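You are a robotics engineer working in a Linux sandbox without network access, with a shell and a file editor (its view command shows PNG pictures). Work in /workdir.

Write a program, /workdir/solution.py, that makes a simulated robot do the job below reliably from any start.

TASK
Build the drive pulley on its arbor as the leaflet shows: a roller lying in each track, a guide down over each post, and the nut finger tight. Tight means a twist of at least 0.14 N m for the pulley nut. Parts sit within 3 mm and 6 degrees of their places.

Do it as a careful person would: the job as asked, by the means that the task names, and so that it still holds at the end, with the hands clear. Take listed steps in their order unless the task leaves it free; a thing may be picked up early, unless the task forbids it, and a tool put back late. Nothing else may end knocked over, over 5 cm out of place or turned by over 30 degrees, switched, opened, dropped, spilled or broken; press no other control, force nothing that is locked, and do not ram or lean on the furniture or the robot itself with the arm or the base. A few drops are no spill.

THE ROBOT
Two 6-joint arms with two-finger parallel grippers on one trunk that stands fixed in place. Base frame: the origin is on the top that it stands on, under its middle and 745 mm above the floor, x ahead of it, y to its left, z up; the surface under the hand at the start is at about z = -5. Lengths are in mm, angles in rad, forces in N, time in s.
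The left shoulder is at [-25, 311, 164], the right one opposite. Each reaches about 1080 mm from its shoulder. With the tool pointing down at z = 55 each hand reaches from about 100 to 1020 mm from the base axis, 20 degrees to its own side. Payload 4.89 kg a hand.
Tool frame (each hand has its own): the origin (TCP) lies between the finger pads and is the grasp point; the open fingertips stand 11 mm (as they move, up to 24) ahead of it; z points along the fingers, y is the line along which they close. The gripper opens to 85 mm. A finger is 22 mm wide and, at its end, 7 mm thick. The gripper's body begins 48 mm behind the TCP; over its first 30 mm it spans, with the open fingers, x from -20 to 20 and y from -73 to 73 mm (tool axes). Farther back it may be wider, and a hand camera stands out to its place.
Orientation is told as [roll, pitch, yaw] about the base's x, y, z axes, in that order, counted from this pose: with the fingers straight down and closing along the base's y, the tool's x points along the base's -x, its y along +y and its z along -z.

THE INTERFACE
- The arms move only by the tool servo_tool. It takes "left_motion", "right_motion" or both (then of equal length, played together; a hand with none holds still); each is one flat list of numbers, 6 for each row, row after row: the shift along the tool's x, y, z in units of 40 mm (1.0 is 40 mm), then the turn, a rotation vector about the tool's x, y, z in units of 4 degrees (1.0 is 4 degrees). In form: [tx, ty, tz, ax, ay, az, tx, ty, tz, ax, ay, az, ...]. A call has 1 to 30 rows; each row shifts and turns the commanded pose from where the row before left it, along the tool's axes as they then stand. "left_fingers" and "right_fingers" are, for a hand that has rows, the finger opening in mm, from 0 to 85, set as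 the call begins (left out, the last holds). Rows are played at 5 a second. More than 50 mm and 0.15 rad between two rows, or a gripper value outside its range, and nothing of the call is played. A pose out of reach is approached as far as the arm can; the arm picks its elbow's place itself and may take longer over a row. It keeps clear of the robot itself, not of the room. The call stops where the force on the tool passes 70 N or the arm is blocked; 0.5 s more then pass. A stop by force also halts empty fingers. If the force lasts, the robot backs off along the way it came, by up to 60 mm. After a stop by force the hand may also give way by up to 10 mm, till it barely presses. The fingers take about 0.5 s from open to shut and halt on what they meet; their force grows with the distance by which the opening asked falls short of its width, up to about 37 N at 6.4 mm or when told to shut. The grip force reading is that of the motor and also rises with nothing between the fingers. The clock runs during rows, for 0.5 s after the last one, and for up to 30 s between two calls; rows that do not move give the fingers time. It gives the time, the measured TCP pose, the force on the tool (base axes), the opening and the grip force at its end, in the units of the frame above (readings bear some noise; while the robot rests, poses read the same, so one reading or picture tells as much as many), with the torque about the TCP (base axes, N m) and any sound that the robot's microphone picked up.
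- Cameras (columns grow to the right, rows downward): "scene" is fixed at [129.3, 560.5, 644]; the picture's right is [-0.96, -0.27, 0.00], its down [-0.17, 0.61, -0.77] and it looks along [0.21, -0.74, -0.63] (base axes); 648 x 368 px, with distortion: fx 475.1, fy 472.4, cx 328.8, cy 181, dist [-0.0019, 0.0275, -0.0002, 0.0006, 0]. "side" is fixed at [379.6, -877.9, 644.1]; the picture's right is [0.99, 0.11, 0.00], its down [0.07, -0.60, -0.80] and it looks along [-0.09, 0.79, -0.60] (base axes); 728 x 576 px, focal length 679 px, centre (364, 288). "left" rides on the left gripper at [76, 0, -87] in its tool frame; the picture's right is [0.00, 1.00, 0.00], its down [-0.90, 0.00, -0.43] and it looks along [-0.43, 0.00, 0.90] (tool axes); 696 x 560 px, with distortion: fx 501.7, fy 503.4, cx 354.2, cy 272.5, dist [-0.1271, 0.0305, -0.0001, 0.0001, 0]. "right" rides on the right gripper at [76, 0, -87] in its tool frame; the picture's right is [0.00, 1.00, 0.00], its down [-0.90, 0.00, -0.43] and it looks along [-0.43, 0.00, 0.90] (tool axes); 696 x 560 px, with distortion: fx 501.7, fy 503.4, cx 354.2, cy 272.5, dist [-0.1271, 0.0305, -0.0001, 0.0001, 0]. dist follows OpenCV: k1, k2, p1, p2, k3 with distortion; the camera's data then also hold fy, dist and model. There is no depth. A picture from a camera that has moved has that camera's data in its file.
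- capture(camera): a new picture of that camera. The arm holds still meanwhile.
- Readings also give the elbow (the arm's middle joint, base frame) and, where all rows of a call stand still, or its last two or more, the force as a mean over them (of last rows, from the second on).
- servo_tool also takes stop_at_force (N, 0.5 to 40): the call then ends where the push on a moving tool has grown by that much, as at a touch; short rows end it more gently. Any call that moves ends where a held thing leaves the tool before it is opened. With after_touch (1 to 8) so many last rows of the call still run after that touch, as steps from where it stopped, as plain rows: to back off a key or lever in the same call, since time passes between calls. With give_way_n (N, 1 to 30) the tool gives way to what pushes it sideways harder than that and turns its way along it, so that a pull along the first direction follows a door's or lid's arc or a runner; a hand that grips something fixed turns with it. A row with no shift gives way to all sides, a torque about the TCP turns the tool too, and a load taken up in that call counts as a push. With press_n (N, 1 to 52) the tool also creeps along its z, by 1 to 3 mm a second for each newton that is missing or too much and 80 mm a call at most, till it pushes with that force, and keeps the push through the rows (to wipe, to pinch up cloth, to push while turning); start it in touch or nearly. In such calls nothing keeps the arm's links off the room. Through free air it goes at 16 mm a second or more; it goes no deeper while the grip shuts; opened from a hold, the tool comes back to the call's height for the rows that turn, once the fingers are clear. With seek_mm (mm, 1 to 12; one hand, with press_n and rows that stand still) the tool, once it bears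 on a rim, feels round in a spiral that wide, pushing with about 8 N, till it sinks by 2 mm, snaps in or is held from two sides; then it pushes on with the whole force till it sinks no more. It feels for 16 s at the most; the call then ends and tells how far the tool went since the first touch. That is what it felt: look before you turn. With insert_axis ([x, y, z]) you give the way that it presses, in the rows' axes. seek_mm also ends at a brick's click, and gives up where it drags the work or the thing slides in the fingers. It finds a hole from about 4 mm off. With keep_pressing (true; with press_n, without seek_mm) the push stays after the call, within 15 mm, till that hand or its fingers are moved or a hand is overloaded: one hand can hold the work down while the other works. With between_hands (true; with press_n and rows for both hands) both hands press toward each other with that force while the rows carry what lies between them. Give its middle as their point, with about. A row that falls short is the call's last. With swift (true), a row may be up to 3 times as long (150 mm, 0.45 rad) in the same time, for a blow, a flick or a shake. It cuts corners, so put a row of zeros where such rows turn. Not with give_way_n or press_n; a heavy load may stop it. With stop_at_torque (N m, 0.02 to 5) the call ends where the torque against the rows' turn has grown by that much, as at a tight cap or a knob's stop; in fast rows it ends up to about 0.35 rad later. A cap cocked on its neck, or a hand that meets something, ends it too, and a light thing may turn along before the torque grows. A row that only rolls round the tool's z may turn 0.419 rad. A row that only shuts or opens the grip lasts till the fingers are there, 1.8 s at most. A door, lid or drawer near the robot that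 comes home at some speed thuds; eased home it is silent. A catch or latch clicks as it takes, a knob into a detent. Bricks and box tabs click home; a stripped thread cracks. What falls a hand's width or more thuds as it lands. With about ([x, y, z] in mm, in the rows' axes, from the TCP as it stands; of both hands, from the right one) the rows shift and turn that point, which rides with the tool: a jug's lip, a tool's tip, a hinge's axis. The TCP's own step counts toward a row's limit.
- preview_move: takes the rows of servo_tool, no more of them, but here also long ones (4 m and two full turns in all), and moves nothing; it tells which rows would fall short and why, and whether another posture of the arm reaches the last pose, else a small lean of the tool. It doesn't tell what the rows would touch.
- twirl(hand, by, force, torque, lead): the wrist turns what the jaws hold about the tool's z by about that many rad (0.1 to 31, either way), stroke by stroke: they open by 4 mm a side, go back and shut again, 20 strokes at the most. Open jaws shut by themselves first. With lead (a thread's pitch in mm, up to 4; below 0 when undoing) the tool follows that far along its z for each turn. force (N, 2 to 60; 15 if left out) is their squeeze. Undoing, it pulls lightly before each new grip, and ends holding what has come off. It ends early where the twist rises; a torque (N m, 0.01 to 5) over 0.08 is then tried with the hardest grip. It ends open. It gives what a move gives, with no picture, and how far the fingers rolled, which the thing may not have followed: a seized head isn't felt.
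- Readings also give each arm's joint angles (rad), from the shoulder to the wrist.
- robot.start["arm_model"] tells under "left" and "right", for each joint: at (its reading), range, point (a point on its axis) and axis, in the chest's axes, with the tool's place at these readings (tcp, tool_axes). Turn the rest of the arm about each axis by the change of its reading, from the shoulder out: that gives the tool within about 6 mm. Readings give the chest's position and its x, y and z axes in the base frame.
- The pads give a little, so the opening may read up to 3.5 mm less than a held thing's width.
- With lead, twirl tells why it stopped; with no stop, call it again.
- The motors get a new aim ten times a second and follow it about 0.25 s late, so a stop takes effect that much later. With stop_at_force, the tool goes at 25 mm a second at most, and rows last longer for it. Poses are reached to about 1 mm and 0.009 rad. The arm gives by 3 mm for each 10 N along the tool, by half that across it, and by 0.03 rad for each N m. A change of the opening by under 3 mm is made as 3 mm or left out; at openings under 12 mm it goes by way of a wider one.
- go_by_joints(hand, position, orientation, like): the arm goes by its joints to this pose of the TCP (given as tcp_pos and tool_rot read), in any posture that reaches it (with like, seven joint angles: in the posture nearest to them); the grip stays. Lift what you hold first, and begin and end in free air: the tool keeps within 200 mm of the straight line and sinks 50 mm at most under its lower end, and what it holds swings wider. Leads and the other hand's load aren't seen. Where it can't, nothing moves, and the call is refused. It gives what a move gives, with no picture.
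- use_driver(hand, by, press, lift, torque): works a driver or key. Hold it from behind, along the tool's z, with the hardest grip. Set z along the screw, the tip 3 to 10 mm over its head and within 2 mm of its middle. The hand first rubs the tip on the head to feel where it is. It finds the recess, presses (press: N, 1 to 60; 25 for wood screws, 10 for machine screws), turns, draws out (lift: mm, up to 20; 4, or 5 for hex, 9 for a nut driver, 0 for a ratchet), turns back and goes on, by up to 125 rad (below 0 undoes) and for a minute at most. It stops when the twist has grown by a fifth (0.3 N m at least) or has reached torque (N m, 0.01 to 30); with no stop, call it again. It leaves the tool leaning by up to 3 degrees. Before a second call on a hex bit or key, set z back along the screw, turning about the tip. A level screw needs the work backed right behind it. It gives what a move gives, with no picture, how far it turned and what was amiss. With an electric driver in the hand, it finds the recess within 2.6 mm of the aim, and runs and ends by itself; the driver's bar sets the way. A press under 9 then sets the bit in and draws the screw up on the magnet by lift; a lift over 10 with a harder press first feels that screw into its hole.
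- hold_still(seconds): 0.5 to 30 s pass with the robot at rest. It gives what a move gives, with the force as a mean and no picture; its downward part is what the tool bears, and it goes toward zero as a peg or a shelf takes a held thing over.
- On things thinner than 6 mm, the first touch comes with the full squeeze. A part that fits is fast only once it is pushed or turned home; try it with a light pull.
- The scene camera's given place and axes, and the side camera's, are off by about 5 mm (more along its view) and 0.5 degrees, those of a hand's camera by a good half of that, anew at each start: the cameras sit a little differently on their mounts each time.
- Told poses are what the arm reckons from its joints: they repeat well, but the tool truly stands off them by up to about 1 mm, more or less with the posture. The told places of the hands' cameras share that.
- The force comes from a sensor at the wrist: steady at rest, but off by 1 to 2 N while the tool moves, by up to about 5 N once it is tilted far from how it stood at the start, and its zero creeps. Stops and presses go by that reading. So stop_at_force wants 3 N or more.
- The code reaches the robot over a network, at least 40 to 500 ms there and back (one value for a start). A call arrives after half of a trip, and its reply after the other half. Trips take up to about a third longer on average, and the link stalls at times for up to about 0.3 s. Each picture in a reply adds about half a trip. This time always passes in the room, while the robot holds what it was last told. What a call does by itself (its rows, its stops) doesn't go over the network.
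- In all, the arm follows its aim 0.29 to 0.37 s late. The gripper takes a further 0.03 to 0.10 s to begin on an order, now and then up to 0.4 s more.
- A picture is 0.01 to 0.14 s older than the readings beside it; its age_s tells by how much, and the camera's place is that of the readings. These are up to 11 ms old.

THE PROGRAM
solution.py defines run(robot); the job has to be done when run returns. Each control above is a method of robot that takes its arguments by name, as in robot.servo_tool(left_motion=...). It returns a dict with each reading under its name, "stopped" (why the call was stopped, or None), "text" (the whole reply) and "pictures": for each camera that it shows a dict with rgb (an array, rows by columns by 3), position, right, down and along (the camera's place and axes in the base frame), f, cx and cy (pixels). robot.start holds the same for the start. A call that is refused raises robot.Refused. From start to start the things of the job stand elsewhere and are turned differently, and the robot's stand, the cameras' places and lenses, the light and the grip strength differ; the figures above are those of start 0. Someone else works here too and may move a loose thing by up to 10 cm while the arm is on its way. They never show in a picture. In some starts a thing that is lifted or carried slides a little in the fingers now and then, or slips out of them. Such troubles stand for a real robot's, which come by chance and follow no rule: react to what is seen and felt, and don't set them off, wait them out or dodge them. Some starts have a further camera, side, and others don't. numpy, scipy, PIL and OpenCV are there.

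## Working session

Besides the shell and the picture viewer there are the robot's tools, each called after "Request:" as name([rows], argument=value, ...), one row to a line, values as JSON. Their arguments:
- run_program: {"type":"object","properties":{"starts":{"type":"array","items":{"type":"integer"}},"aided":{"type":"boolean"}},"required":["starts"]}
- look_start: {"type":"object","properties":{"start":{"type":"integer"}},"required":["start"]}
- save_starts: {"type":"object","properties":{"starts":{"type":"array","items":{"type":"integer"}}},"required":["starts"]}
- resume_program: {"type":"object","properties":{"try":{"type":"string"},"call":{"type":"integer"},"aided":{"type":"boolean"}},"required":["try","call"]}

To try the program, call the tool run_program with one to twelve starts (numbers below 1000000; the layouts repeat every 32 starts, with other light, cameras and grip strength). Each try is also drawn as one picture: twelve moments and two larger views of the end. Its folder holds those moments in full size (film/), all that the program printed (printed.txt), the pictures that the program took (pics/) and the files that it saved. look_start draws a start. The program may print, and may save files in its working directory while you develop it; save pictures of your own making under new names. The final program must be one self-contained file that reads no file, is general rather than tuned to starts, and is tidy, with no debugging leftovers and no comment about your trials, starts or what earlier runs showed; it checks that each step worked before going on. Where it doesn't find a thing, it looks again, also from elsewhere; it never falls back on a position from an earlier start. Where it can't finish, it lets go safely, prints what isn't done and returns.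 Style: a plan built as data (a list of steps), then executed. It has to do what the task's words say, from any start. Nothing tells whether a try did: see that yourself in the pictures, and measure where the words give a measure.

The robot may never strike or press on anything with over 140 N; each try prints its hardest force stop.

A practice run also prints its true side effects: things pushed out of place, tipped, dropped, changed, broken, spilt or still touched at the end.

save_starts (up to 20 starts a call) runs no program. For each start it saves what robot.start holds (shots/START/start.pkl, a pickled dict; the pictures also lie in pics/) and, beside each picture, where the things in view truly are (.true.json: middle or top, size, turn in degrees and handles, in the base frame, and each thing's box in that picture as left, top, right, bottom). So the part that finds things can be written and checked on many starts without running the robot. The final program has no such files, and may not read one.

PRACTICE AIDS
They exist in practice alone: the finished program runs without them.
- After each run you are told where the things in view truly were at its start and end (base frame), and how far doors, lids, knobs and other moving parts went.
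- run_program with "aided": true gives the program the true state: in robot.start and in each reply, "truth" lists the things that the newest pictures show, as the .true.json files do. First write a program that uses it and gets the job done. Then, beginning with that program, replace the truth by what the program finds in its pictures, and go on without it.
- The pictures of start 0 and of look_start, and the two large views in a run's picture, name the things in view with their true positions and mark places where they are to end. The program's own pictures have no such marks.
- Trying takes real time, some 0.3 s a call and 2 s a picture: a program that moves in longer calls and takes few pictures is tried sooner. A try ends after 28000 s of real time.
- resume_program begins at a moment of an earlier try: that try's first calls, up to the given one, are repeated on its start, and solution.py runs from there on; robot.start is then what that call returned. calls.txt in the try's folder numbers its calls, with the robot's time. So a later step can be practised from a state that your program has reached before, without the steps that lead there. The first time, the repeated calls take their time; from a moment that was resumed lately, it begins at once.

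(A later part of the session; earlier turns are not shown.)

```bash
cd /workdir; wc -l src/*.py; cat src/10_geom.py src/20_arm.py
```

```text
  240 src/10_geom.py
  163 src/20_arm.py
  137 src/30_view.py
   87 src/40_fit.py
  146 src/45_find.py
  241 src/50_rig.py
  157 src/60_bench.py
  317 src/70_hands.py
  266 src/80_job.py
 1754 total
import itertools
from dataclasses import dataclass, field
from functools import cache, cached_property

import cv2
import numpy as np
from scipy import ndimage
from scipy.spatial.transform import Rotation

X, Y, Z = np.eye(3)
PI = np.pi


# ---------------------------------------------------------------- poses

def turn(vector):
    """The rotation matrix of a rotation vector."""
    return cv2.Rodrigues(np.asarray(vector, float))[0]


def turn_of(matrix):
    """The rotation vector of a rotation matrix."""
    return Rotation.from_matrix(matrix).as_rotvec()


def pose(position=(0, 0, 0), axes=None):
    result = np.eye(4)
    result[:3, 3] = position
    if axes is not None:
        result[:3, :3] = axes
    return result


def inverse(frame):
    return pose(-frame[:3, 3] @ frame[:3, :3], frame[:3, :3].T)


def shifted(frame, offset):
    return pose(offset) @ frame


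def nudged(frame, twist):
    """Shifts a frame and turns it about its origin."""
    return pose(frame[:3, 3] + twist[:3], turn(twist[3:]) @ frame[:3, :3])


def spun(angle):
    return pose(axes=turn(Z * angle))


def carry_points(frame, points):
    return points @ frame[:3, :3].T + frame[:3, 3]


def local_points(frame, points):
    return (points - frame[:3, 3]) @ frame[:3, :3]


def length(vectors):
    return np.linalg.norm(vectors, axis=-1)


def unit(vectors):
    return vectors / np.maximum(length(vectors), 1e-9)[..., None]


def heading(vector):
    return np.arctan2(vector[1], vector[0])


def wrapped(angle):
    return (angle + PI) % (2 * PI) - PI


# ---------------------------------------------------------------- shapes

def circle(radius, corners=48, at=(0, 0), phase=0.0):
    angles = phase + np.arange(corners) * 2 * PI / corners
    return np.c_[np.cos(angles), np.sin(angles)] * radius + at


def rectangle(x0, x1, y0, y1):
    return np.array([[x0, y0], [x1, y0], [x1, y1], [x0, y1]], float)


class Slab:
    """An outline (anticlockwise), repeated round z or with a round bore, drawn out between two heights."""

    def __init__(self, outline, low, high, bore=0.0, copies=1, frame=None, rims=(True, True)):
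        outlines = [np.asarray(outline, float) @ spun(k * 2 * PI / copies)[:2, :2].T for k in range(copies)]
        self.loops = outlines + ([circle(bore)[::-1]] if bore else [])
        self.low, self.high, self.rims = low, high, rims
        self.frame = pose() if frame is None else frame
        self.walls = [carry_points(self.frame, np.array([np.c_[loop, np.full(len(loop), z)] for z in (low, high)]))
                      for loop in self.loops]
        self.hull = np.hstack(self.walls[:copies]).reshape(-1, 3)
        span = np.ptp(np.vstack(outlines), axis=0)
        border = 0.3 * span.max() + 5
        self.cell = (span.max() + 2 * border) / 500
        self.corner = np.vstack(outlines).min(0) - border
        inside = np.zeros(((span + 2 * border) / self.cell).astype(int)[::-1] + 1, np.uint8)
        drawn = [np.round((loop - self.corner) / self.cell * 16).astype(np.int32) for loop in self.loops]
        cv2.fillPoly(inside, drawn, 1, shift=4)
        self.field = self.cell * (cv2.distanceTransform(1 - inside, cv2.DIST_L2, 5)
                                  - cv2.distanceTransform(inside, cv2.DIST_L2, 5) + inside)

    def distance(self, points):
        """Signed distances of points from the surface."""
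        points = local_points(self.frame, points)
        cells = (points[..., :2] - self.corner) / self.cell
        kept = np.clip(cells, 0, np.array(self.field.shape[::-1]) - 1)
        index = np.rint(kept).astype(int)
        across = self.field[index[..., 1], index[..., 0]] + length(cells - kept) * self.cell
        along = np.maximum(self.low - points[..., 2], points[..., 2] - self.high)
        return np.where((across > 0) & (along > 0), np.hypot(across, along), np.maximum(across, along))

    def edges(self, eye, spacing):
        """Points and tangents on the edges that face the eye."""
        eye = local_points(self.frame, eye)
        points, tangents = [np.zeros((0, 3))], [np.zeros((0, 3))]
        for loop in self.loops:
            sides = np.roll(loop, -1, 0) - loop
            ways = unit(sides)
            facing = np.sum(ways[:, ::-1] * [1, -1] * (eye[:2] - loop), 1) > 0
            ends = np.cumsum(length(sides))
            steps = np.arange(spacing / 2, ends[-1], spacing)
            side = np.searchsorted(ends, steps)
            flat = loop[side] + sides[side] - ways[side] * (ends[side] - steps)[:, None]
            faces = (self.low, eye[2] < self.low), (self.high, eye[2] > self.high)
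            for height, face_shows in itertools.compress(faces, self.rims):
                shown = facing[side] | face_shows
                points.append(np.c_[flat, np.full(len(flat), height)][shown])
                tangents.append(np.c_[ways[side], np.zeros(len(flat))][shown])
            heights = np.arange(self.low + spacing / 2, self.high, spacing)
            for corner in loop[facing != np.roll(facing, 1)]:
                points.append(np.c_[np.tile(corner, (len(heights), 1)), heights])
                tangents.append(np.tile(Z, (len(heights), 1)))
        return carry_points(self.frame, np.vstack(points)), np.vstack(tangents) @ self.frame[:3, :3].T


def post(radius, low, high, bore=0.0, rims=(False, True)):
    return Slab(circle(radius), low, high, bore, rims=rims)


def slotted(back, half_width):
    """A guide's outline: its slot opens towards +x."""
    side = np.array([[back, -half_width], [8, -half_width], [8, -3], [-0.4, -3]])
    return np.vstack([side, side[::-1] * [1, -1]])


def notched_disc():
    """The ramp plate's outline: one of its three notches opens towards +x."""
    edge = np.arcsin(7.9 / 51)
    arc = np.linspace(edge, 2 * PI / 3 - edge, 24)
    third = np.vstack([[[36, -7.9], [36, 7.9]], 51 * np.c_[np.cos(arc), np.sin(arc)]])
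    return np.vstack([third @ turn(Z * k * 2 * PI / 3)[:2, :2].T for k in range(3)])


@dataclass(eq=False)
class Kind:
    """What is known of a sort of thing. Its z axis is its own axis, pointing up in the finished pulley."""
    name: str
    colour: str
    slabs: list
    folds: int                                     # symmetry about z; 0 if it is round
    filling: list = field(default_factory=list)    # solid too, but with no edges to be relied on
    topples: tuple = ()                            # the turns that lay it on another side

    def __post_init__(self):
        self.hull = np.vstack([slab.hull for slab in self.slabs + self.filling])
        self.radius = length(self.hull).max()

    def distance(self, points):
        return np.min([slab.distance(points) for slab in self.slabs + self.filling], axis=0)


BOARD, RAIL_TOP = 8.0, 18.0
COLLAR_TOP, SHOULDER, ARBOR_TIP = 31.0, 79.5, 97.5
THREAD_PITCH = 1.75
TRACK_FLOOR, WEDGE_TOP, HUB_TOP, PLATE_THICKNESS = 13.5, 24.0, 27.4, 2.5
WEDGE = [[18.1, 0], [49.1, -17.9], [51.5, -9], [52.3, 0], [51.5, 9], [49.1, 17.9]]
SIDEWAYS = pose(axes=turn(X * PI / 2))
TOP_ONLY = (False, True)
ON_SIDE, PROPPED = Y * PI / 2, Y * 1.2

ARBOR = Kind("arbor", "orange",
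             [Slab(rectangle(-55, 55, -65, 65), 0, BOARD), post(20, 15, COLLAR_TOP),
              post(7, COLLAR_TOP, SHOULDER, rims=(False, False)), post(5, 95, ARBOR_TIP)], 2,
             [post(25, BOARD, 11), post(22, 11, 15), post(5.5, SHOULDER, 95)]
             + [Slab(circle(5.8, 12, (45, y)), BOARD, 12, copies=2) for y in (-55, 55)])
LEAFLET = Kind("leaflet", "light",
               [Slab([[-97, 0], [97, 0], [97, 3], [60, 265], [55, 265]], -210, 210, frame=SIDEWAYS)], 1)
ROLLER_BOARD = Kind("roller board", "yellow", [Slab(rectangle(-55, 55, -90, 90), 0, BOARD)], 2,
                    [Slab(rectangle(-40, 40, -67, 67), BOARD, 10)])
RING_BOARD = Kind("ring board", "yellow", [Slab(rectangle(-35, 35, -95, 95), 0, BOARD)], 2)
RAIL = Kind("rail", "yellow", [Slab(rectangle(-30, 30, -4, 4), BOARD, RAIL_TOP)], 2)
SPACER = Kind("black spacer ring", "dark", [Slab(circle(19), -1.5, 1.5, 7.5)], 0)
BUSH = Kind("steel bush", "grey", [Slab(circle(11), -17.2, 17.2, 7.5)], 0, topples=(ON_SIDE, PROPPED))
HALF = Kind("pulley half", "light",
            [Slab(circle(57), 10.5, 14, 15), post(55.55, 14, 28.4, 52.2), Slab(circle(17.5), 0, HUB_TOP, 11.45),
             Slab(WEDGE, 23.5, 23.9, copies=6, rims=TOP_ONLY),
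             Slab(rectangle(42.1, 55.55, -2.45, 2.45), 24, 41.5, copies=3, rims=TOP_ONLY)], 3,
            [post(38, 5, TRACK_FLOOR, 11.6), Slab(WEDGE, TRACK_FLOOR, WEDGE_TOP, copies=6)])
ROLLER = Kind("roller weight", "red", [Slab(circle(10), -8.5, 8.5)], 0, topples=(ON_SIDE, PROPPED))
PLATE = Kind("ramp plate", "yellow",
             [Slab(notched_disc(), 0, PLATE_THICKNESS, 7.4), post(13.3, PLATE_THICKNESS, 12.3, 7.4)], 3)
GUIDE = Kind("nylon guide", "white",
             [Slab(slotted(-8, 10), 0.2, 8.5), Slab(slotted(-4.6, 7.2), -7, 0.2, rims=(True, False))], 1,
             [Slab(slotted(-3.6, 6.2), -8.5, -7)], (X * PI / 2, -X * PI / 2, ON_SIDE, -ON_SIDE, X * PI))
WASHER = Kind("pulley washer", "grey", [Slab(circle(14), -1.25, 1.25, 6.5)], 0)
NUT = Kind("pulley nut", "dark", [Slab(circle(10.97, 6, phase=PI / 6), -6, 6, 6.2)], 6, topples=(ON_SIDE,))


@dataclass(eq=False)
class Thing:
    kind: Kind
    frame: np.ndarray
    score: float = 0.0      # how well it matched its picture
    seat: object = None     # where it has been fitted

    @property
    def place(self):
        return self.frame[:3, 3]

    @property
    def top(self):
        return carry_points(self.frame, self.kind.hull)[:, 2].max()

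    @property
    def foot(self):
        return carry_points(self.frame, self.kind.hull)[:, 2].min()

    def distance(self, points):
        return self.kind.distance(local_points(self.frame, points))

    def overlaps(self, other):
        """Whether the two take up much the same patch of the table."""
        patches = [cv2.convexHull(np.float32(carry_points(thing.frame, thing.kind.hull)[:, :2]))
                   for thing in (self, other)]
        return cv2.intersectConvexConvex(*patches)[0] > 0.3 * min(map(cv2.contourArea, patches))


# ---------------------------------------------------------------- the arms

FINGERS_DOWN = np.diag([-1.0, 1.0, -1.0])
CAMERA_TILT = 0.444
CAMERA_PLACE = np.array([76.0, 0.0, -87.0])
CAMERA_AXIS = np.array([-np.sin(CAMERA_TILT), 0.0, np.cos(CAMERA_TILT)])
UPPER_ARM, FOREARM, SIDE_OFFSET, WRIST_LINK, TOOL_LENGTH = 425.0, 392.0, 134.0, 100.0, 242.0
WIDE_OPEN = 85.0
GIVE = 0.3    # mm for each newton
SLOP = np.repeat([0.7, 0.006], 3)


class Setback(Exception):
    """A step did not go as it should. The graver that is, the more of the step's attempts it uses up."""

    def __init__(self, reason, gravity=1):
        super().__init__(reason)
        self.gravity = gravity


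def fingertip(opening):
    """How far the fingertips stand ahead of the TCP."""
    return np.interp(opening, [0, 20, 28, 38, 50, 70, 85], [24.1, 24.0, 23.6, 22.6, 20.8, 16.0, 10.7])


def grid(xs, ys, zs):
    return np.stack(np.meshgrid(xs, ys, zs), -1).reshape(-1, 3).astype(float)


def balls(centres, radius):
    return np.concatenate([centres, np.full(centres.shape[:-1] + (1,), float(radius))], -1)


def capsule(start, end, radius, count):
    return balls(np.moveaxis(np.linspace(start, end, count), 0, -2), radius)


def hand_balls(opening):
    """The gripper as balls (x, y, z, radius) in the tool frame."""
    across = np.linspace(-11, 11, 7)
    finger = np.vstack([balls(grid(across, [0, 3.5, 7], [0]), 0),
                        balls(grid(across, [0, 7], [-3]), 0),
                        balls(grid(across[::2], [0, 7], [-8, -14, -21, -29, -37]), 0),
                        balls(grid([-5, 0, 5], [13.5], [-8, -14, -21, -29, -37]), 0),
                        capsule([-8, 11, -50], [-8, 24, -54], 11, 2), capsule([8, 11, -50], [8, 24, -54], 11, 2)])
    finger[:, :3] += [0, opening / 2, fingertip(opening)]
    finger = np.vstack([finger, capsule([0, opening / 2 + 20, fingertip(opening) - 64], [0, 56, -76], 18, 3)])
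    return np.vstack([finger, finger * [1, -1, 1, 1], capsule([0, -18, -70], [0, 18, -70], 22, 3),
                      capsule([0, 0, -120], [0, 0, -180], 41, 3), capsule([82, 0, -101], [55, 0, -115], 20, 2),
                      capsule([-44, 0, -97], [-44, 0, -112], 21, 2)])


MAST = np.vstack([capsule([0, 0, 10], [0, 0, 50], 55, 3), capsule([-80, 0, 100], [55, 0, 92], 34, 6),
                  capsule([-15, 0, 120], [-160, 0, 740], 30, 20), capsule([-130, 0, 840], [-100, 0, 840], 80, 2)])


def gap_between(these, those):
    """The least gap between two sets of balls, for each pose."""
    offsets = these[..., :, None, :3] - those[..., None, :, :3]
    return (length(offsets) - these[..., :, None, 3] - those[..., None, :, 3]).min((-1, -2))


class Arm:
    """One arm's state and kinematics. A posture is (swing, reach, height, pitch, lean, spin) of its wrist."""

    def __init__(self, name, start):
        self.name = name
        self.base = np.add(start["chest position"], start["arm_model"][name]["point"][0])
        self.mirror = np.array([1, -np.sign(self.base[1]), 1])
        self.mount = np.zeros(6)    # how its camera sits off its told place
        self.load = None            # the held Thing, with its frame in the tool's
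        self.grasp = None           # how that was taken
        self.read(start)
        self.aim = self.tool        # the commanded pose

    def read(self, reply):
        axes = Rotation.from_euler("xyz", reply[self.name + "_tool_rot"]).as_matrix() @ FINGERS_DOWN
        self.tool = pose(reply[self.name + "_tcp_pos"], axes)
        self.opening = reply[self.name + "_opening"]
        self.force = np.array(reply[self.name + "_force"])
        self.torque = np.array(reply[self.name + "_ft_torque"])

    def reckon_aim(self, intended):
        """The tool rests a little off the commanded pose, which is therefore not told by one reading."""
        offset = np.r_[(intended - self.tool)[:3, 3], turn_of(intended[:3, :3] @ self.tool[:3, :3].T)]
        self.aim = nudged(self.tool, 0.8 * np.clip(offset, -SLOP, SLOP))

    def reckon_aim_pressed(self):
        """After the robot has pressed downwards by itself, the commanded pose lies deeper by what the arm gives."""
        self.aim = shifted(self.tool, -GIVE * max(self.force[2], 0) * Z)

    @property
    def holds(self):
        """Whether it has a load, and that is still between the fingers."""
        return bool(self.load) and self.opening > self.grasp.width - 2.5

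    @property
    def held(self):
        """Its load, where that is now."""
        return Thing(self.load.kind, self.tool @ self.load.frame)

    @staticmethod
    def _axes(swing, pitch):
        ahead = np.stack([np.cos(swing), np.sin(swing), 0 * swing], -1)
        link = ahead * np.cos(pitch)[..., None] - Z * np.sin(pitch)[..., None]
        return ahead, np.cross(Z, ahead), link

    def posture(self, tools):
        along, side = tools[..., :3, 2] * self.mirror, tools[..., :3, 0] * self.mirror
        wrist = (tools[..., :3, 3] - self.base) * self.mirror - TOOL_LENGTH * along
        reach = np.sqrt(np.maximum(wrist[..., 0] ** 2 + wrist[..., 1] ** 2 - SIDE_OFFSET ** 2, 1))
        swing = wrapped(np.arctan2(wrist[..., 1], wrist[..., 0]) - np.arctan2(SIDE_OFFSET, reach))
        pitch = np.arctan2(-along[..., 0] * np.cos(swing) - along[..., 1] * np.sin(swing), -along[..., 2])
        _, inward, link = self._axes(swing, pitch)
        lean = np.arcsin(np.clip(-np.sum(along * inward, -1), -1, 1))
        spin = np.arctan2(np.sum(side * np.cross(link, along), -1), -np.sum(side * link, -1))
        return np.stack([swing, reach, wrist[..., 2], pitch, lean, spin], -1)

    def tools(self, postures):
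        swing, reach, height, pitch, lean, spin = np.moveaxis(postures[..., None], -2, 0)
        ahead, inward, link = self._axes(swing[..., 0], pitch[..., 0])
        along = -np.cross(link, inward) * np.cos(lean) - inward * np.sin(lean)
        side = -link * np.cos(spin) + np.cross(link, along) * np.sin(spin)
        place = ahead * reach + inward * SIDE_OFFSET + Z * height + TOOL_LENGTH * along
        side, along = side * self.mirror, along * self.mirror
        result = np.tile(np.eye(4), postures.shape[:-1] + (1, 1))
        result[..., :3, :] = np.stack([side, np.cross(along, side), along, place * self.mirror + self.base], -1)
        return result

    def leeway(self, tools):
        """How far each pose lies within the arm's range; angles count as arcs of 200 mm radius."""
        swing, reach, height, pitch, lean, spin = np.moveaxis(self.posture(tools), -1, 0)
        span = np.hypot(reach - WRIST_LINK * np.cos(pitch), height + WRIST_LINK * np.sin(pitch))
        return np.min([reach - 115, span - 155, UPPER_ARM + FOREARM - 5 - span,
                       200 * (2.93 - abs(swing)), 200 * (1.23 - abs(lean)), 200 * (2.98 - abs(spin))], axis=0)

    def link_balls(self, tools):
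        """The links as balls, for each tool pose: those up to the elbow, the forearm, and the wrist."""
        swing, reach, height, pitch = np.moveaxis(self.posture(tools)[..., :4, None], -2, 0)
        ahead, inward, link = self._axes(swing[..., 0], pitch[..., 0])
        ahead, inward, link = ahead * self.mirror, inward * self.mirror, link * self.mirror
        wrist = self.base + ahead * reach + Z * height + inward * SIDE_OFFSET
        reach, height = reach - WRIST_LINK * np.cos(pitch), height + WRIST_LINK * np.sin(pitch)
        span = np.hypot(reach, height)
        cosine = (UPPER_ARM ** 2 + span ** 2 - FOREARM ** 2) / (2 * UPPER_ARM * span)
        slope = np.arctan2(reach, height) - np.arccos(np.clip(cosine, -1, 1))
        base = self.base + 0 * ahead
        elbow = base + UPPER_ARM * (ahead * np.sin(slope) + Z * np.cos(slope))
        end, along = base + ahead * reach + Z * height, tools[..., :3, 2]
        upper = [capsule(base - 155 * Z, base - 125 * Z, 72, 2), capsule(base - 90 * Z, base + 25 * Z, 62, 4),
                 capsule(base + 50 * inward, base + 155 * inward, 62, 4),
                 capsule(base + 138 * inward, elbow + 138 * inward, 52, 10),
                 capsule(elbow + 20 * inward, elbow + 150 * inward, 60, 4)]
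        lower = [capsule(end - 15 * inward, end + 125 * inward, 42, 4), capsule(wrist - 110 * link, wrist, 42, 3),
                 capsule(wrist - 25 * along, wrist + 35 * along, 42, 2)]
        return np.concatenate(upper, -2), capsule(elbow, end, 42, 10), np.concatenate(lower, -2)

    def all_balls(self, tool):
        hand = hand_balls(WIDE_OPEN)
        hand = np.vstack([hand[hand[:, 3] > 0], capsule([0, -48, 0], [0, 48, 0], 22, 3)])
        return np.vstack([*self.link_balls(tool), np.c_[carry_points(tool, hand[:, :3]), hand[:, 3]]])
```

```bash
cd /workdir; cat src/50_rig.py src/60_bench.py
```

```text
# ---------------------------------------------------------------- moving about

BODY_MARGIN, ARM_MARGIN, ROOM_MARGIN, TRAVEL_MARGIN = 6.0, 18.0, 12.0, 14.0
DETOURS = sorted(itertools.product((-1, 0, 35, 75, 130, 200, 290), (0, -80, 80, -170, 170)),    # upwards, outwards
                 key=lambda detour: detour[0] + 0.6 * abs(detour[1]))
PARKINGS = [(swing, reach, 430.0, 0.0, 0.0, 0.0) for swing, reach in
            ((-1.2, 380), (-0.8, 380), (-1.7, 380), (-0.4, 380), (-2.3, 380), (0.0, 360), (-2.8, 380), (0.35, 340),
             (0.7, 340))]


def line(start, end, step=40.0, swing=0.13):
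    """Poses along a straight line, without the first."""
    rotation = turn_of(start[:3, :3].T @ end[:3, :3])
    shift = end[:3, 3] - start[:3, 3]
    count = max(1, int(np.ceil(max(length(shift) / step, length(rotation) / swing))))
    return [pose(start[:3, 3] + shift * k / count, start[:3, :3] @ turn(rotation * k / count))
            for k in range(1, count + 1)]


def rows_through(start, tools):
    rows = []
    for before, after in zip([start, *tools], tools):
        step = inverse(before) @ after
        rows += [*step[:3, 3] / 40, *np.degrees(turn_of(step[:3, :3])) / 4]
    return [float(value) for value in rows]


def spaced(tools, step, swing):
    """Thins a dense path out to rows that are no longer than given, and shorter at its ends."""
    shifts = length(np.diff(tools[:, :3, 3], axis=0))
    turns = np.linalg.norm(np.diff(tools[:, :3, :3], axis=0), axis=(1, 2)) / np.sqrt(2)
    progress = np.r_[0, np.cumsum(np.maximum(shifts / step, turns / swing))]
    paces = np.r_[0.5, np.ones(max(0, int(np.ceil(progress[-1] - 1.4)))), 0.6, 0.3]
    marks = np.cumsum(paces)[:-1] * progress[-1] / paces.sum()
    return tools[np.unique(np.r_[np.searchsorted(progress, marks), len(tools) - 1])]


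class Rig:
    """The robot, and what it knows of the room."""

    def __init__(self, robot):
        self.robot = robot
        self.arms = [Arm(name, robot.start) for name in ("right", "left")]
        self.active = self.arms[0]
        self.parked = set()
        self.calibrated = {}
        self.things = []
        self.table = -5.0         # roughly; it is measured on the arbor's base
        self.unseen_up_to = 275.0    # anything may stand this high until the table has been looked over
        self.wall = None          # (outward direction, distance)

    def other(self, arm):
        return self.arms[1 - self.arms.index(arm)]

    def note(self, reply):
        for arm in self.arms:
            arm.read(reply)
        return reply

    # ---- clearances

    def robot_room(self, arm, tools, opening):
        """The room to spare from the mast, the arm's own links, the wall and the leaflet, for each pose."""
        upper, forearm, wrist = arm.link_balls(tools)
        hand = self._hand(arm, tools, opening, coarse=True)
        whole = np.concatenate([upper[:, 6:], forearm, wrist, hand], 1)
        room = np.min([gap_between(whole, MAST), gap_between(np.concatenate([wrist, hand], 1), upper),
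                       gap_between(hand, forearm[:, :-1])], axis=0) - BODY_MARGIN
        if self.wall is not None:
            room = np.minimum(room, (self.wall[1] - whole[..., :3] @ self.wall[0] - whole[..., 3])[:, 8:].min(1))
        for thing in self.things:
            if thing.kind is LEAFLET:
                room = np.minimum(room, (thing.distance(whole[..., :3]) - whole[..., 3]).min(1) - ROOM_MARGIN)
        return np.minimum(room, arm.leeway(tools))

    def room_from_other(self, arm, tools, opening, other_tool):
        whole = np.concatenate([*arm.link_balls(tools), self._hand(arm, tools, opening, coarse=True)], 1)
        return gap_between(whole, self.other(arm).all_balls(other_tool)) - ARM_MARGIN

    def gap_to_things(self, arm, tools, opening, ignore=()):
        """The gap between the hand, with its load, and the things on the table, for each pose."""
        hand = np.concatenate([self._hand(arm, tools, opening), arm.link_balls(tools)[2]], 1)
        gaps = hand[..., 2] - hand[..., 3] - self.table - self.unseen_up_to
        for thing in self.things:
            near = length(hand[..., :3] - thing.place) - hand[..., 3] < thing.kind.radius + 20
            if thing not in ignore and near.any():
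                gaps[near] = np.minimum(gaps[near], thing.distance(hand[near][:, :3]) - hand[near][:, 3])
        return gaps.min(1)

    @staticmethod
    def _hand(arm, tools, opening, coarse=False):
        hand = hand_balls(opening)
        if arm.load:
            hull = arm.load.kind.hull
            hand = np.vstack([hand, balls(carry_points(arm.load.frame, hull[::1 + len(hull) // 90]), 0)])
        if coarse:
            hand = np.vstack([hand[hand[:, 3] > 0], hand[hand[:, 3] == 0][::9]])
        places = np.einsum("nij,mj->nmi", tools[:, :3, :3], hand[:, :3]) + tools[:, None, :3, 3]
        return np.concatenate([places, np.broadcast_to(hand[:, 3:], places.shape[:2] + (1,))], -1)

    # ---- routes

    def paths(self, arm, goal, opening):
        """Yields the paths to a pose that are clear of everything but the other arm, the shortest first."""
        ends = np.array([arm.tool, goal])
        room = min(self.robot_room(arm, ends, opening).min() - 2, 8)
        gap = min(self.gap_to_things(arm, ends, opening).min() - 2, TRAVEL_MARGIN)
        share = np.linspace(0, 1, 600)
        for rise, bulge in DETOURS:
            lifted = ends.copy()
            if rise >= 0:
                lifted[:, 2, 3] = ends[:, 2, 3].max() + rise
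            postures = np.linspace(*arm.posture(lifted), len(share))
            postures[:, 1] += bulge * np.sin(PI * share)
            across = arm.tools(postures)
            across[:, 2, 3] = np.linspace(*lifted[:, 2, 3], len(share))
            path = np.concatenate([np.linspace(ends[0], lifted[0], 200), across, np.linspace(lifted[1], ends[1], 200)])
            samples = spaced(path, 20, 0.12)
            if (arm.leeway(samples).min() >= room and self.robot_room(arm, samples, opening).min() >= room
                    and self.gap_to_things(arm, samples, opening).min() >= gap):
                yield path

    def route(self, arm, paths, opening, other_tool):
        """Poses along the first of the paths that the other arm leaves clear, or None."""
        for path in paths:
            rooms = self.room_from_other(arm, np.array([path[0], *spaced(path, 20, 0.12)]), opening, other_tool)
            if rooms.min() >= min(rooms[0] - 2, rooms[-1] - 2, 8):
                return list(spaced(path, 28 if arm.load else 39, 0.13))
        return None

    def accepts(self, arm, tools):
        """Whether the robot's own check lets the arm pass through these poses."""
        tools = tools[::-(1 + len(tools) // 30)][::-1]
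        try:
            reply = self.robot.preview_move(**{arm.name + "_motion": rows_through(arm.aim, tools)})
        except self.robot.Refused:
            return False
        return not any("would fall short" in key for key in reply)

    def stands_for(self, arm, tools, opening):
        """The poses in which the other arm may wait while this one takes the given poses."""
        other = self.other(arm)
        stands = other.tools(np.array(PARKINGS))
        stands = list(stands[self.robot_room(other, stands, other.opening) > 15]) if self.wall else []
        if other in self.parked or not stands:
            stands.insert(0, other.tool)
        return [stand for stand in stands if self.room_from_other(arm, np.array(tools), opening, stand).min() > 0]

    def travel(self, arm, goal, then=(), fingers=None, sight=None):
        """Goes to a pose, with room left for the poses that follow. Tells whether there was a way."""
        other = self.other(arm)
        opening = arm.opening if fingers is None else fingers
        stands = self.stands_for(arm, [goal, *then], opening)
        for stand, paths in zip(stands, itertools.tee(self.paths(arm, goal, opening), len(stands))):
            if sight is not None and gap_between(sight, other.all_balls(stand)) < 0:
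                continue
            way = self.route(arm, paths, opening, stand)
            if way is None:
                continue
            if stand is not other.tool:
                aside = self.route(other, self.paths(other, stand, other.opening), other.opening, arm.tool)
                if aside is None or not self.accepts(other, aside):
                    continue
                self.move(other, aside)
                self.parked.add(other)
            if not self.accepts(arm, way + list(then)):
                return False
            self.active = arm
            self.parked.discard(arm)
            self.move(arm, way + [goal], fingers)
            return True
        return False

    # ---- motion

    def play(self, arm, tools, fingers=None, **options):
        """Plays rows through the given poses. Gives the reason if they were stopped."""
        if fingers is not None:
            options[arm.name + "_fingers"] = float(fingers)
        while len(tools):
            batch, tools = list(tools[:30]), list(tools[30:])
            options[arm.name + "_motion"] = rows_through(arm.aim, batch)
            stopped = self.note(self.robot.servo_tool(**options))["stopped"]
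            arm.reckon_aim(arm.tool if stopped else batch[-1])
            if stopped and "left the tool" in stopped and not arm.load:    # bent fingertips only sprang back
                tools = batch[np.argmin([np.linalg.norm(tool - arm.tool) for tool in batch]):] + tools
            elif stopped or length(arm.tool[:3, 3] - batch[-1][:3, 3]) > 9:
                return stopped or "the arm fell short"
        return None

    def move(self, arm, tools, fingers=None):
        stopped = self.play(arm, tools, fingers)
        if stopped:
            raise Setback(stopped)

    def set_fingers(self, arm, opening):
        self.play(arm, [arm.aim] * 3, opening)

    # ---- looking

    def snap(self, arm):
        picture = self.robot.capture(camera=arm.name)["pictures"][arm.name]
        other = self.other(arm)
        return View(picture, arm, np.vstack([MAST, other.all_balls(other.tool), arm.link_balls(arm.tool)[0]]))

    def look_at(self, target, distance, arms=None, like=None, unlike=(), spot=18.0):
        """Takes a picture of a point from above: with a tool turned as `like`, if possible, and from
        elsewhere than the eyes `unlike`. Gives None if no hand can get a clear sight of it."""
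        leans = [0 * Z] + [turn(Z * k * PI / 4) @ X * lean for lean in (0.25, 0.5, 0.75) for k in range(8)]
        axes = np.array([turn(lean) @ turn(Z * k * PI / 6) @ FINGERS_DOWN @ turn(Y * CAMERA_TILT)
                         for lean in leans for k in range(12)])
        eyes = target - distance * axes @ CAMERA_AXIS
        tools = np.array([pose(eye - axis @ CAMERA_PLACE, axis) for eye, axis in zip(eyes, axes)])
        cost = 4 * np.repeat(length(np.array(leans)), 12) + 1.5 * np.arccos(np.clip(-axes[:, 2, 2], -1, 1))
        if like is not None:
            cost = 10 * np.linalg.norm(axes - like, axis=(1, 2))
        for eye in unlike:
            cost += 12 * np.maximum(0, 0.45 - length(unit(eyes - target) - unit(eye - target)))
        choices = []
        for arm in arms or self.calibrated or self.arms:
            spin = abs(arm.posture(tools)[:, 5] - arm.posture(arm.tool)[5])
            choices += [(cost[k] + 0.2 * spin[k] + 1.2 * (arm is not self.active), k, arm)
                        for k in np.flatnonzero(arm.leeway(tools) > 8)]
        tries = 0
        for _, k, arm in sorted(choices, key=lambda choice: choice[0]):
            tool = tools[k:k + 1]
            sight = np.linspace([*target + 10 * Z, spot], [*eyes[k], 0], 14)
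            in_the_way = [thing.distance(sight[2:, :3]) - sight[2:, 3] for thing in self.things
                          if length(thing.place[:2] - target[:2]) > 15 and thing.kind.radius > 50]
            if (self.robot_room(arm, tool, WIDE_OPEN) < 8 or self.gap_to_things(arm, tool, WIDE_OPEN) < TRAVEL_MARGIN
                    or gap_between(sight, np.vstack([MAST, arm.link_balls(tool[0])[0]])) < 0
                    or np.min(in_the_way, initial=0) < -4):
                continue
            if self.travel(arm, tools[k], fingers=WIDE_OPEN, sight=sight):
                return self.snap(arm)
            tries += 1
            if tries == 15:
                break
        return None


# ---------------------------------------------------------------- keeping track of the table

FAR, NEAR = 470.0, 250.0
LARGE_PARTS, SMALL_PARTS = (HALF, PLATE), (SPACER, BUSH, ROLLER, GUIDE, WASHER, NUT)
FIRST_LOOKS = [(320, -60), (300, -280), (300, 200), (520, -150), (520, 150)]                   # in the base frame
OVERVIEW = [(0, 0), (130, -300), (-150, -280), (-200, 0), (-150, 280), (130, 300), (170, 0)]    # in the arbor's frame
CALIBRATION = [(-1.5, 0.0, 235), (-0.5, -0.3, 235), (0.0, 0.44, 420), (0.5, 0.75, 235), (1.5, 0.0, 235)]
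WALL_BEHIND_ARBOR = 500.0


class Bench(Rig):
    """Finds out, and keeps track of, what lies where."""

    def __init__(self, robot):
        super().__init__(robot)
        self.astray = set()    # the kinds of which a part has got away
        self.tried = []        # the tool's poses in all grasps so far

    def one(self, kind):
        """The surest thing of a kind; the one on the arbor, if there is one."""
        return max((thing for thing in self.things if thing.kind is kind), default=None,
                   key=lambda thing: bool(thing.seat) + thing.score)

    def loose(self, *kinds):
        return [thing for thing in self.things if thing.kind in kinds and not thing.seat]

    def neighbours(self, thing):
        return [other for other in self.things if other is not thing and other.kind is not LEAFLET
                and length(other.place - thing.place) < other.kind.radius + thing.kind.radius + 40]

    def beside_arbor(self, x, y):
        return carry_points(self.one(ARBOR).frame, np.array([x, y, 0.0]))

    def off_axis(self, places):
        return length((places - self.one(ARBOR).place)[..., :2])

    def find_arbor(self):
        views = [self.snap(arm) for arm in self.arms]
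        if max(view.colours["mat"][view.open].mean() for view in views) < 0.03:
            raise Setback("neither hand is over the work table", np.inf)
        for arm in self.arms:
            self.move(arm, line(arm.tool, shifted(arm.tool, Z * max(3, 400 - arm.tool[2, 3]))))
        for x, y in FIRST_LOOKS:
            view = self.look_at(np.array([x, y, self.table]), FAR)
            for arbor in recognise([ARBOR], view, self.table, []) if view else []:
                around = view.project(carry_points(arbor.frame, np.c_[circle(95), np.zeros(48)]))
                if arbor.score > 0.5 and view.at(view.colours["mat"], around).mean() > 0.35:
                    arbor.frame = arbor.frame @ spun(PI * (arbor.frame[0, 0] < 0))
                    self.things.append(arbor)
                    return
        raise Setback("the arbor was not found")

    def find_surroundings(self):
        arbor, views = self.one(ARBOR), []
        self.wall = arbor.frame[:3, 0], arbor.frame[:3, 0] @ arbor.place + WALL_BEHIND_ARBOR
        for y in (-170, 170, 0, -330, 330):
            views += filter(None, [self.look_at(self.beside_arbor(200, y), FAR)])
            leaflet = find_leaflet(views, arbor) if len(views) > 1 else None
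            if leaflet:
                self.things.append(leaflet)
                self.unseen_up_to = 50.0
                return
        raise Setback("the leaflet's stand was not found, so the hands cannot keep clear of it")

    def calibrate(self):
        """Measures the arbor and the mounts of the hand cameras together, from several sides."""
        arbor = self.one(ARBOR)
        for arm in (self.other(self.active), self.active):
            facing = heading(arbor.place - arm.base)
            views = [self.look_at(arbor.place + 25 * Z, distance, [arm], turn(Z * (facing + yaw)) @ FINGERS_DOWN
                                  @ turn(Y * tilt)) for yaw, tilt, distance in CALIBRATION]
            views = list(filter(None, views))
            if len(views) < 4:
                continue
            measured = arbor
            for reach in (7, 3, 1):
                measured = fit(measured, views, UPRIGHT, reach, arm=arm)
            if np.median([match(measured, view, view.relief([])) for view in views]) < 0.4:
                continue
            if not self.calibrated:
                arbor.frame, self.table = measured.frame, measured.place[2]
            self.calibrated[arm] = measured.place - arbor.place
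        if not self.calibrated:
            raise Setback("the hand cameras could not be calibrated on the arbor")

    def survey(self):
        views = [self.look_at(self.beside_arbor(x, y), FAR) for x, y in OVERVIEW]
        views, standing = list(filter(None, views)), list(self.things)
        boards = [board for view in views for board in recognise((RING_BOARD, ROLLER_BOARD), view, self.table, standing)]
        for board in sorted(boards, key=lambda board: -board.score):
            if board.score > 0.5 and not self.one(board.kind):
                self.things.append(board)
        for view in views:
            self.study(view)
        self.unseen_up_to = 0.0

    def study(self, view):
        """Brings what is known of the loose parts up to date with a picture. Gives those that it shows."""
        shown = []
        for kinds in (LARGE_PARTS, SMALL_PARTS):
            known = self.loose(*kinds)
            hiders = [thing for thing in self.things if thing not in self.loose(*kinds, *SMALL_PARTS, RAIL)]
            seen = recognise(kinds, view, self.table, hiders) + self.strays(kinds, view, hiders)
            for old in known:
                rivals = [new for new in seen if new.overlaps(old)]
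                if self.in_plain_sight(old, view) or any(new.score > old.score for new in rivals):
                    self.things.remove(old)
                else:
                    seen = [new for new in seen if new not in rivals]
            self.things += seen
            shown += seen
        return shown

    def strays(self, kinds, view, hiders):
        """The parts that got away and lie on the pulley."""
        half, plate, found = self.one(HALF), self.one(PLATE), []
        for kind in self.astray.intersection(kinds, SMALL_PARTS) if half and half.seat else []:
            level = plate.place[2] + PLATE_THICKNESS if plate and plate.seat else half.place[2] + WEDGE_TOP
            fitted = [thing for thing in hiders if thing.kind is kind]
            found += recognise([kind], view, level, hiders, view.silhouette([half]) & ~view.silhouette(fitted))
        return found

    def in_plain_sight(self, thing, view):
        if length(thing.place - view.eye) > 1.3 * NEAR:
            return False
        hull = carry_points(thing.frame, thing.kind.hull)
        free = view.open & (view.relief(self.neighbours(thing)) < thing.top + 3)
        return view.at(free, view.project(hull)).mean() > 0.75

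    def everywhere(self):
        """Points to look at, and from how far, ever farther afield."""
        places = sorted(grid(np.arange(-340, 341, 170), np.arange(-600, 601, 200), [0]), key=length)
        return ([(self.beside_arbor(0, 0), 1.2 * NEAR)] + [(self.beside_arbor(x, y), FAR) for x, y in OVERVIEW]
                + [(self.beside_arbor(x, y), 1.2 * NEAR) for x, y, _ in places])

    def seek(self, kinds, looks, radius=np.inf):
        """Yields loose things of these kinds within a radius of the arbor, the surest first, each with a close
        picture of it. Whenever it knows of no more, it takes the next of the looks."""
        eyes, examined = [], []
        while True:
            fresh = [thing for thing in self.loose(*kinds) if self.off_axis(thing.place) < radius
                     and sum(length(thing.place - place) < 12 for place in examined) < 2]
            if fresh:
                target = max(fresh, key=lambda thing: thing.score)
                examined.append(target.place)
                view = self.look_at(target.place, NEAR, unlike=eyes[-1:], spot=min(target.kind.radius + 4, 40))
            elif looks:
                view = self.look_at(*looks.pop(0), unlike=eyes[-2:])
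            else:
                return
            if view:
                eyes.append(view.eye)
                for thing in self.study(view):
                    if fresh and thing.kind in kinds and length(thing.place - target.place) < 25:
                        yield thing, view
```

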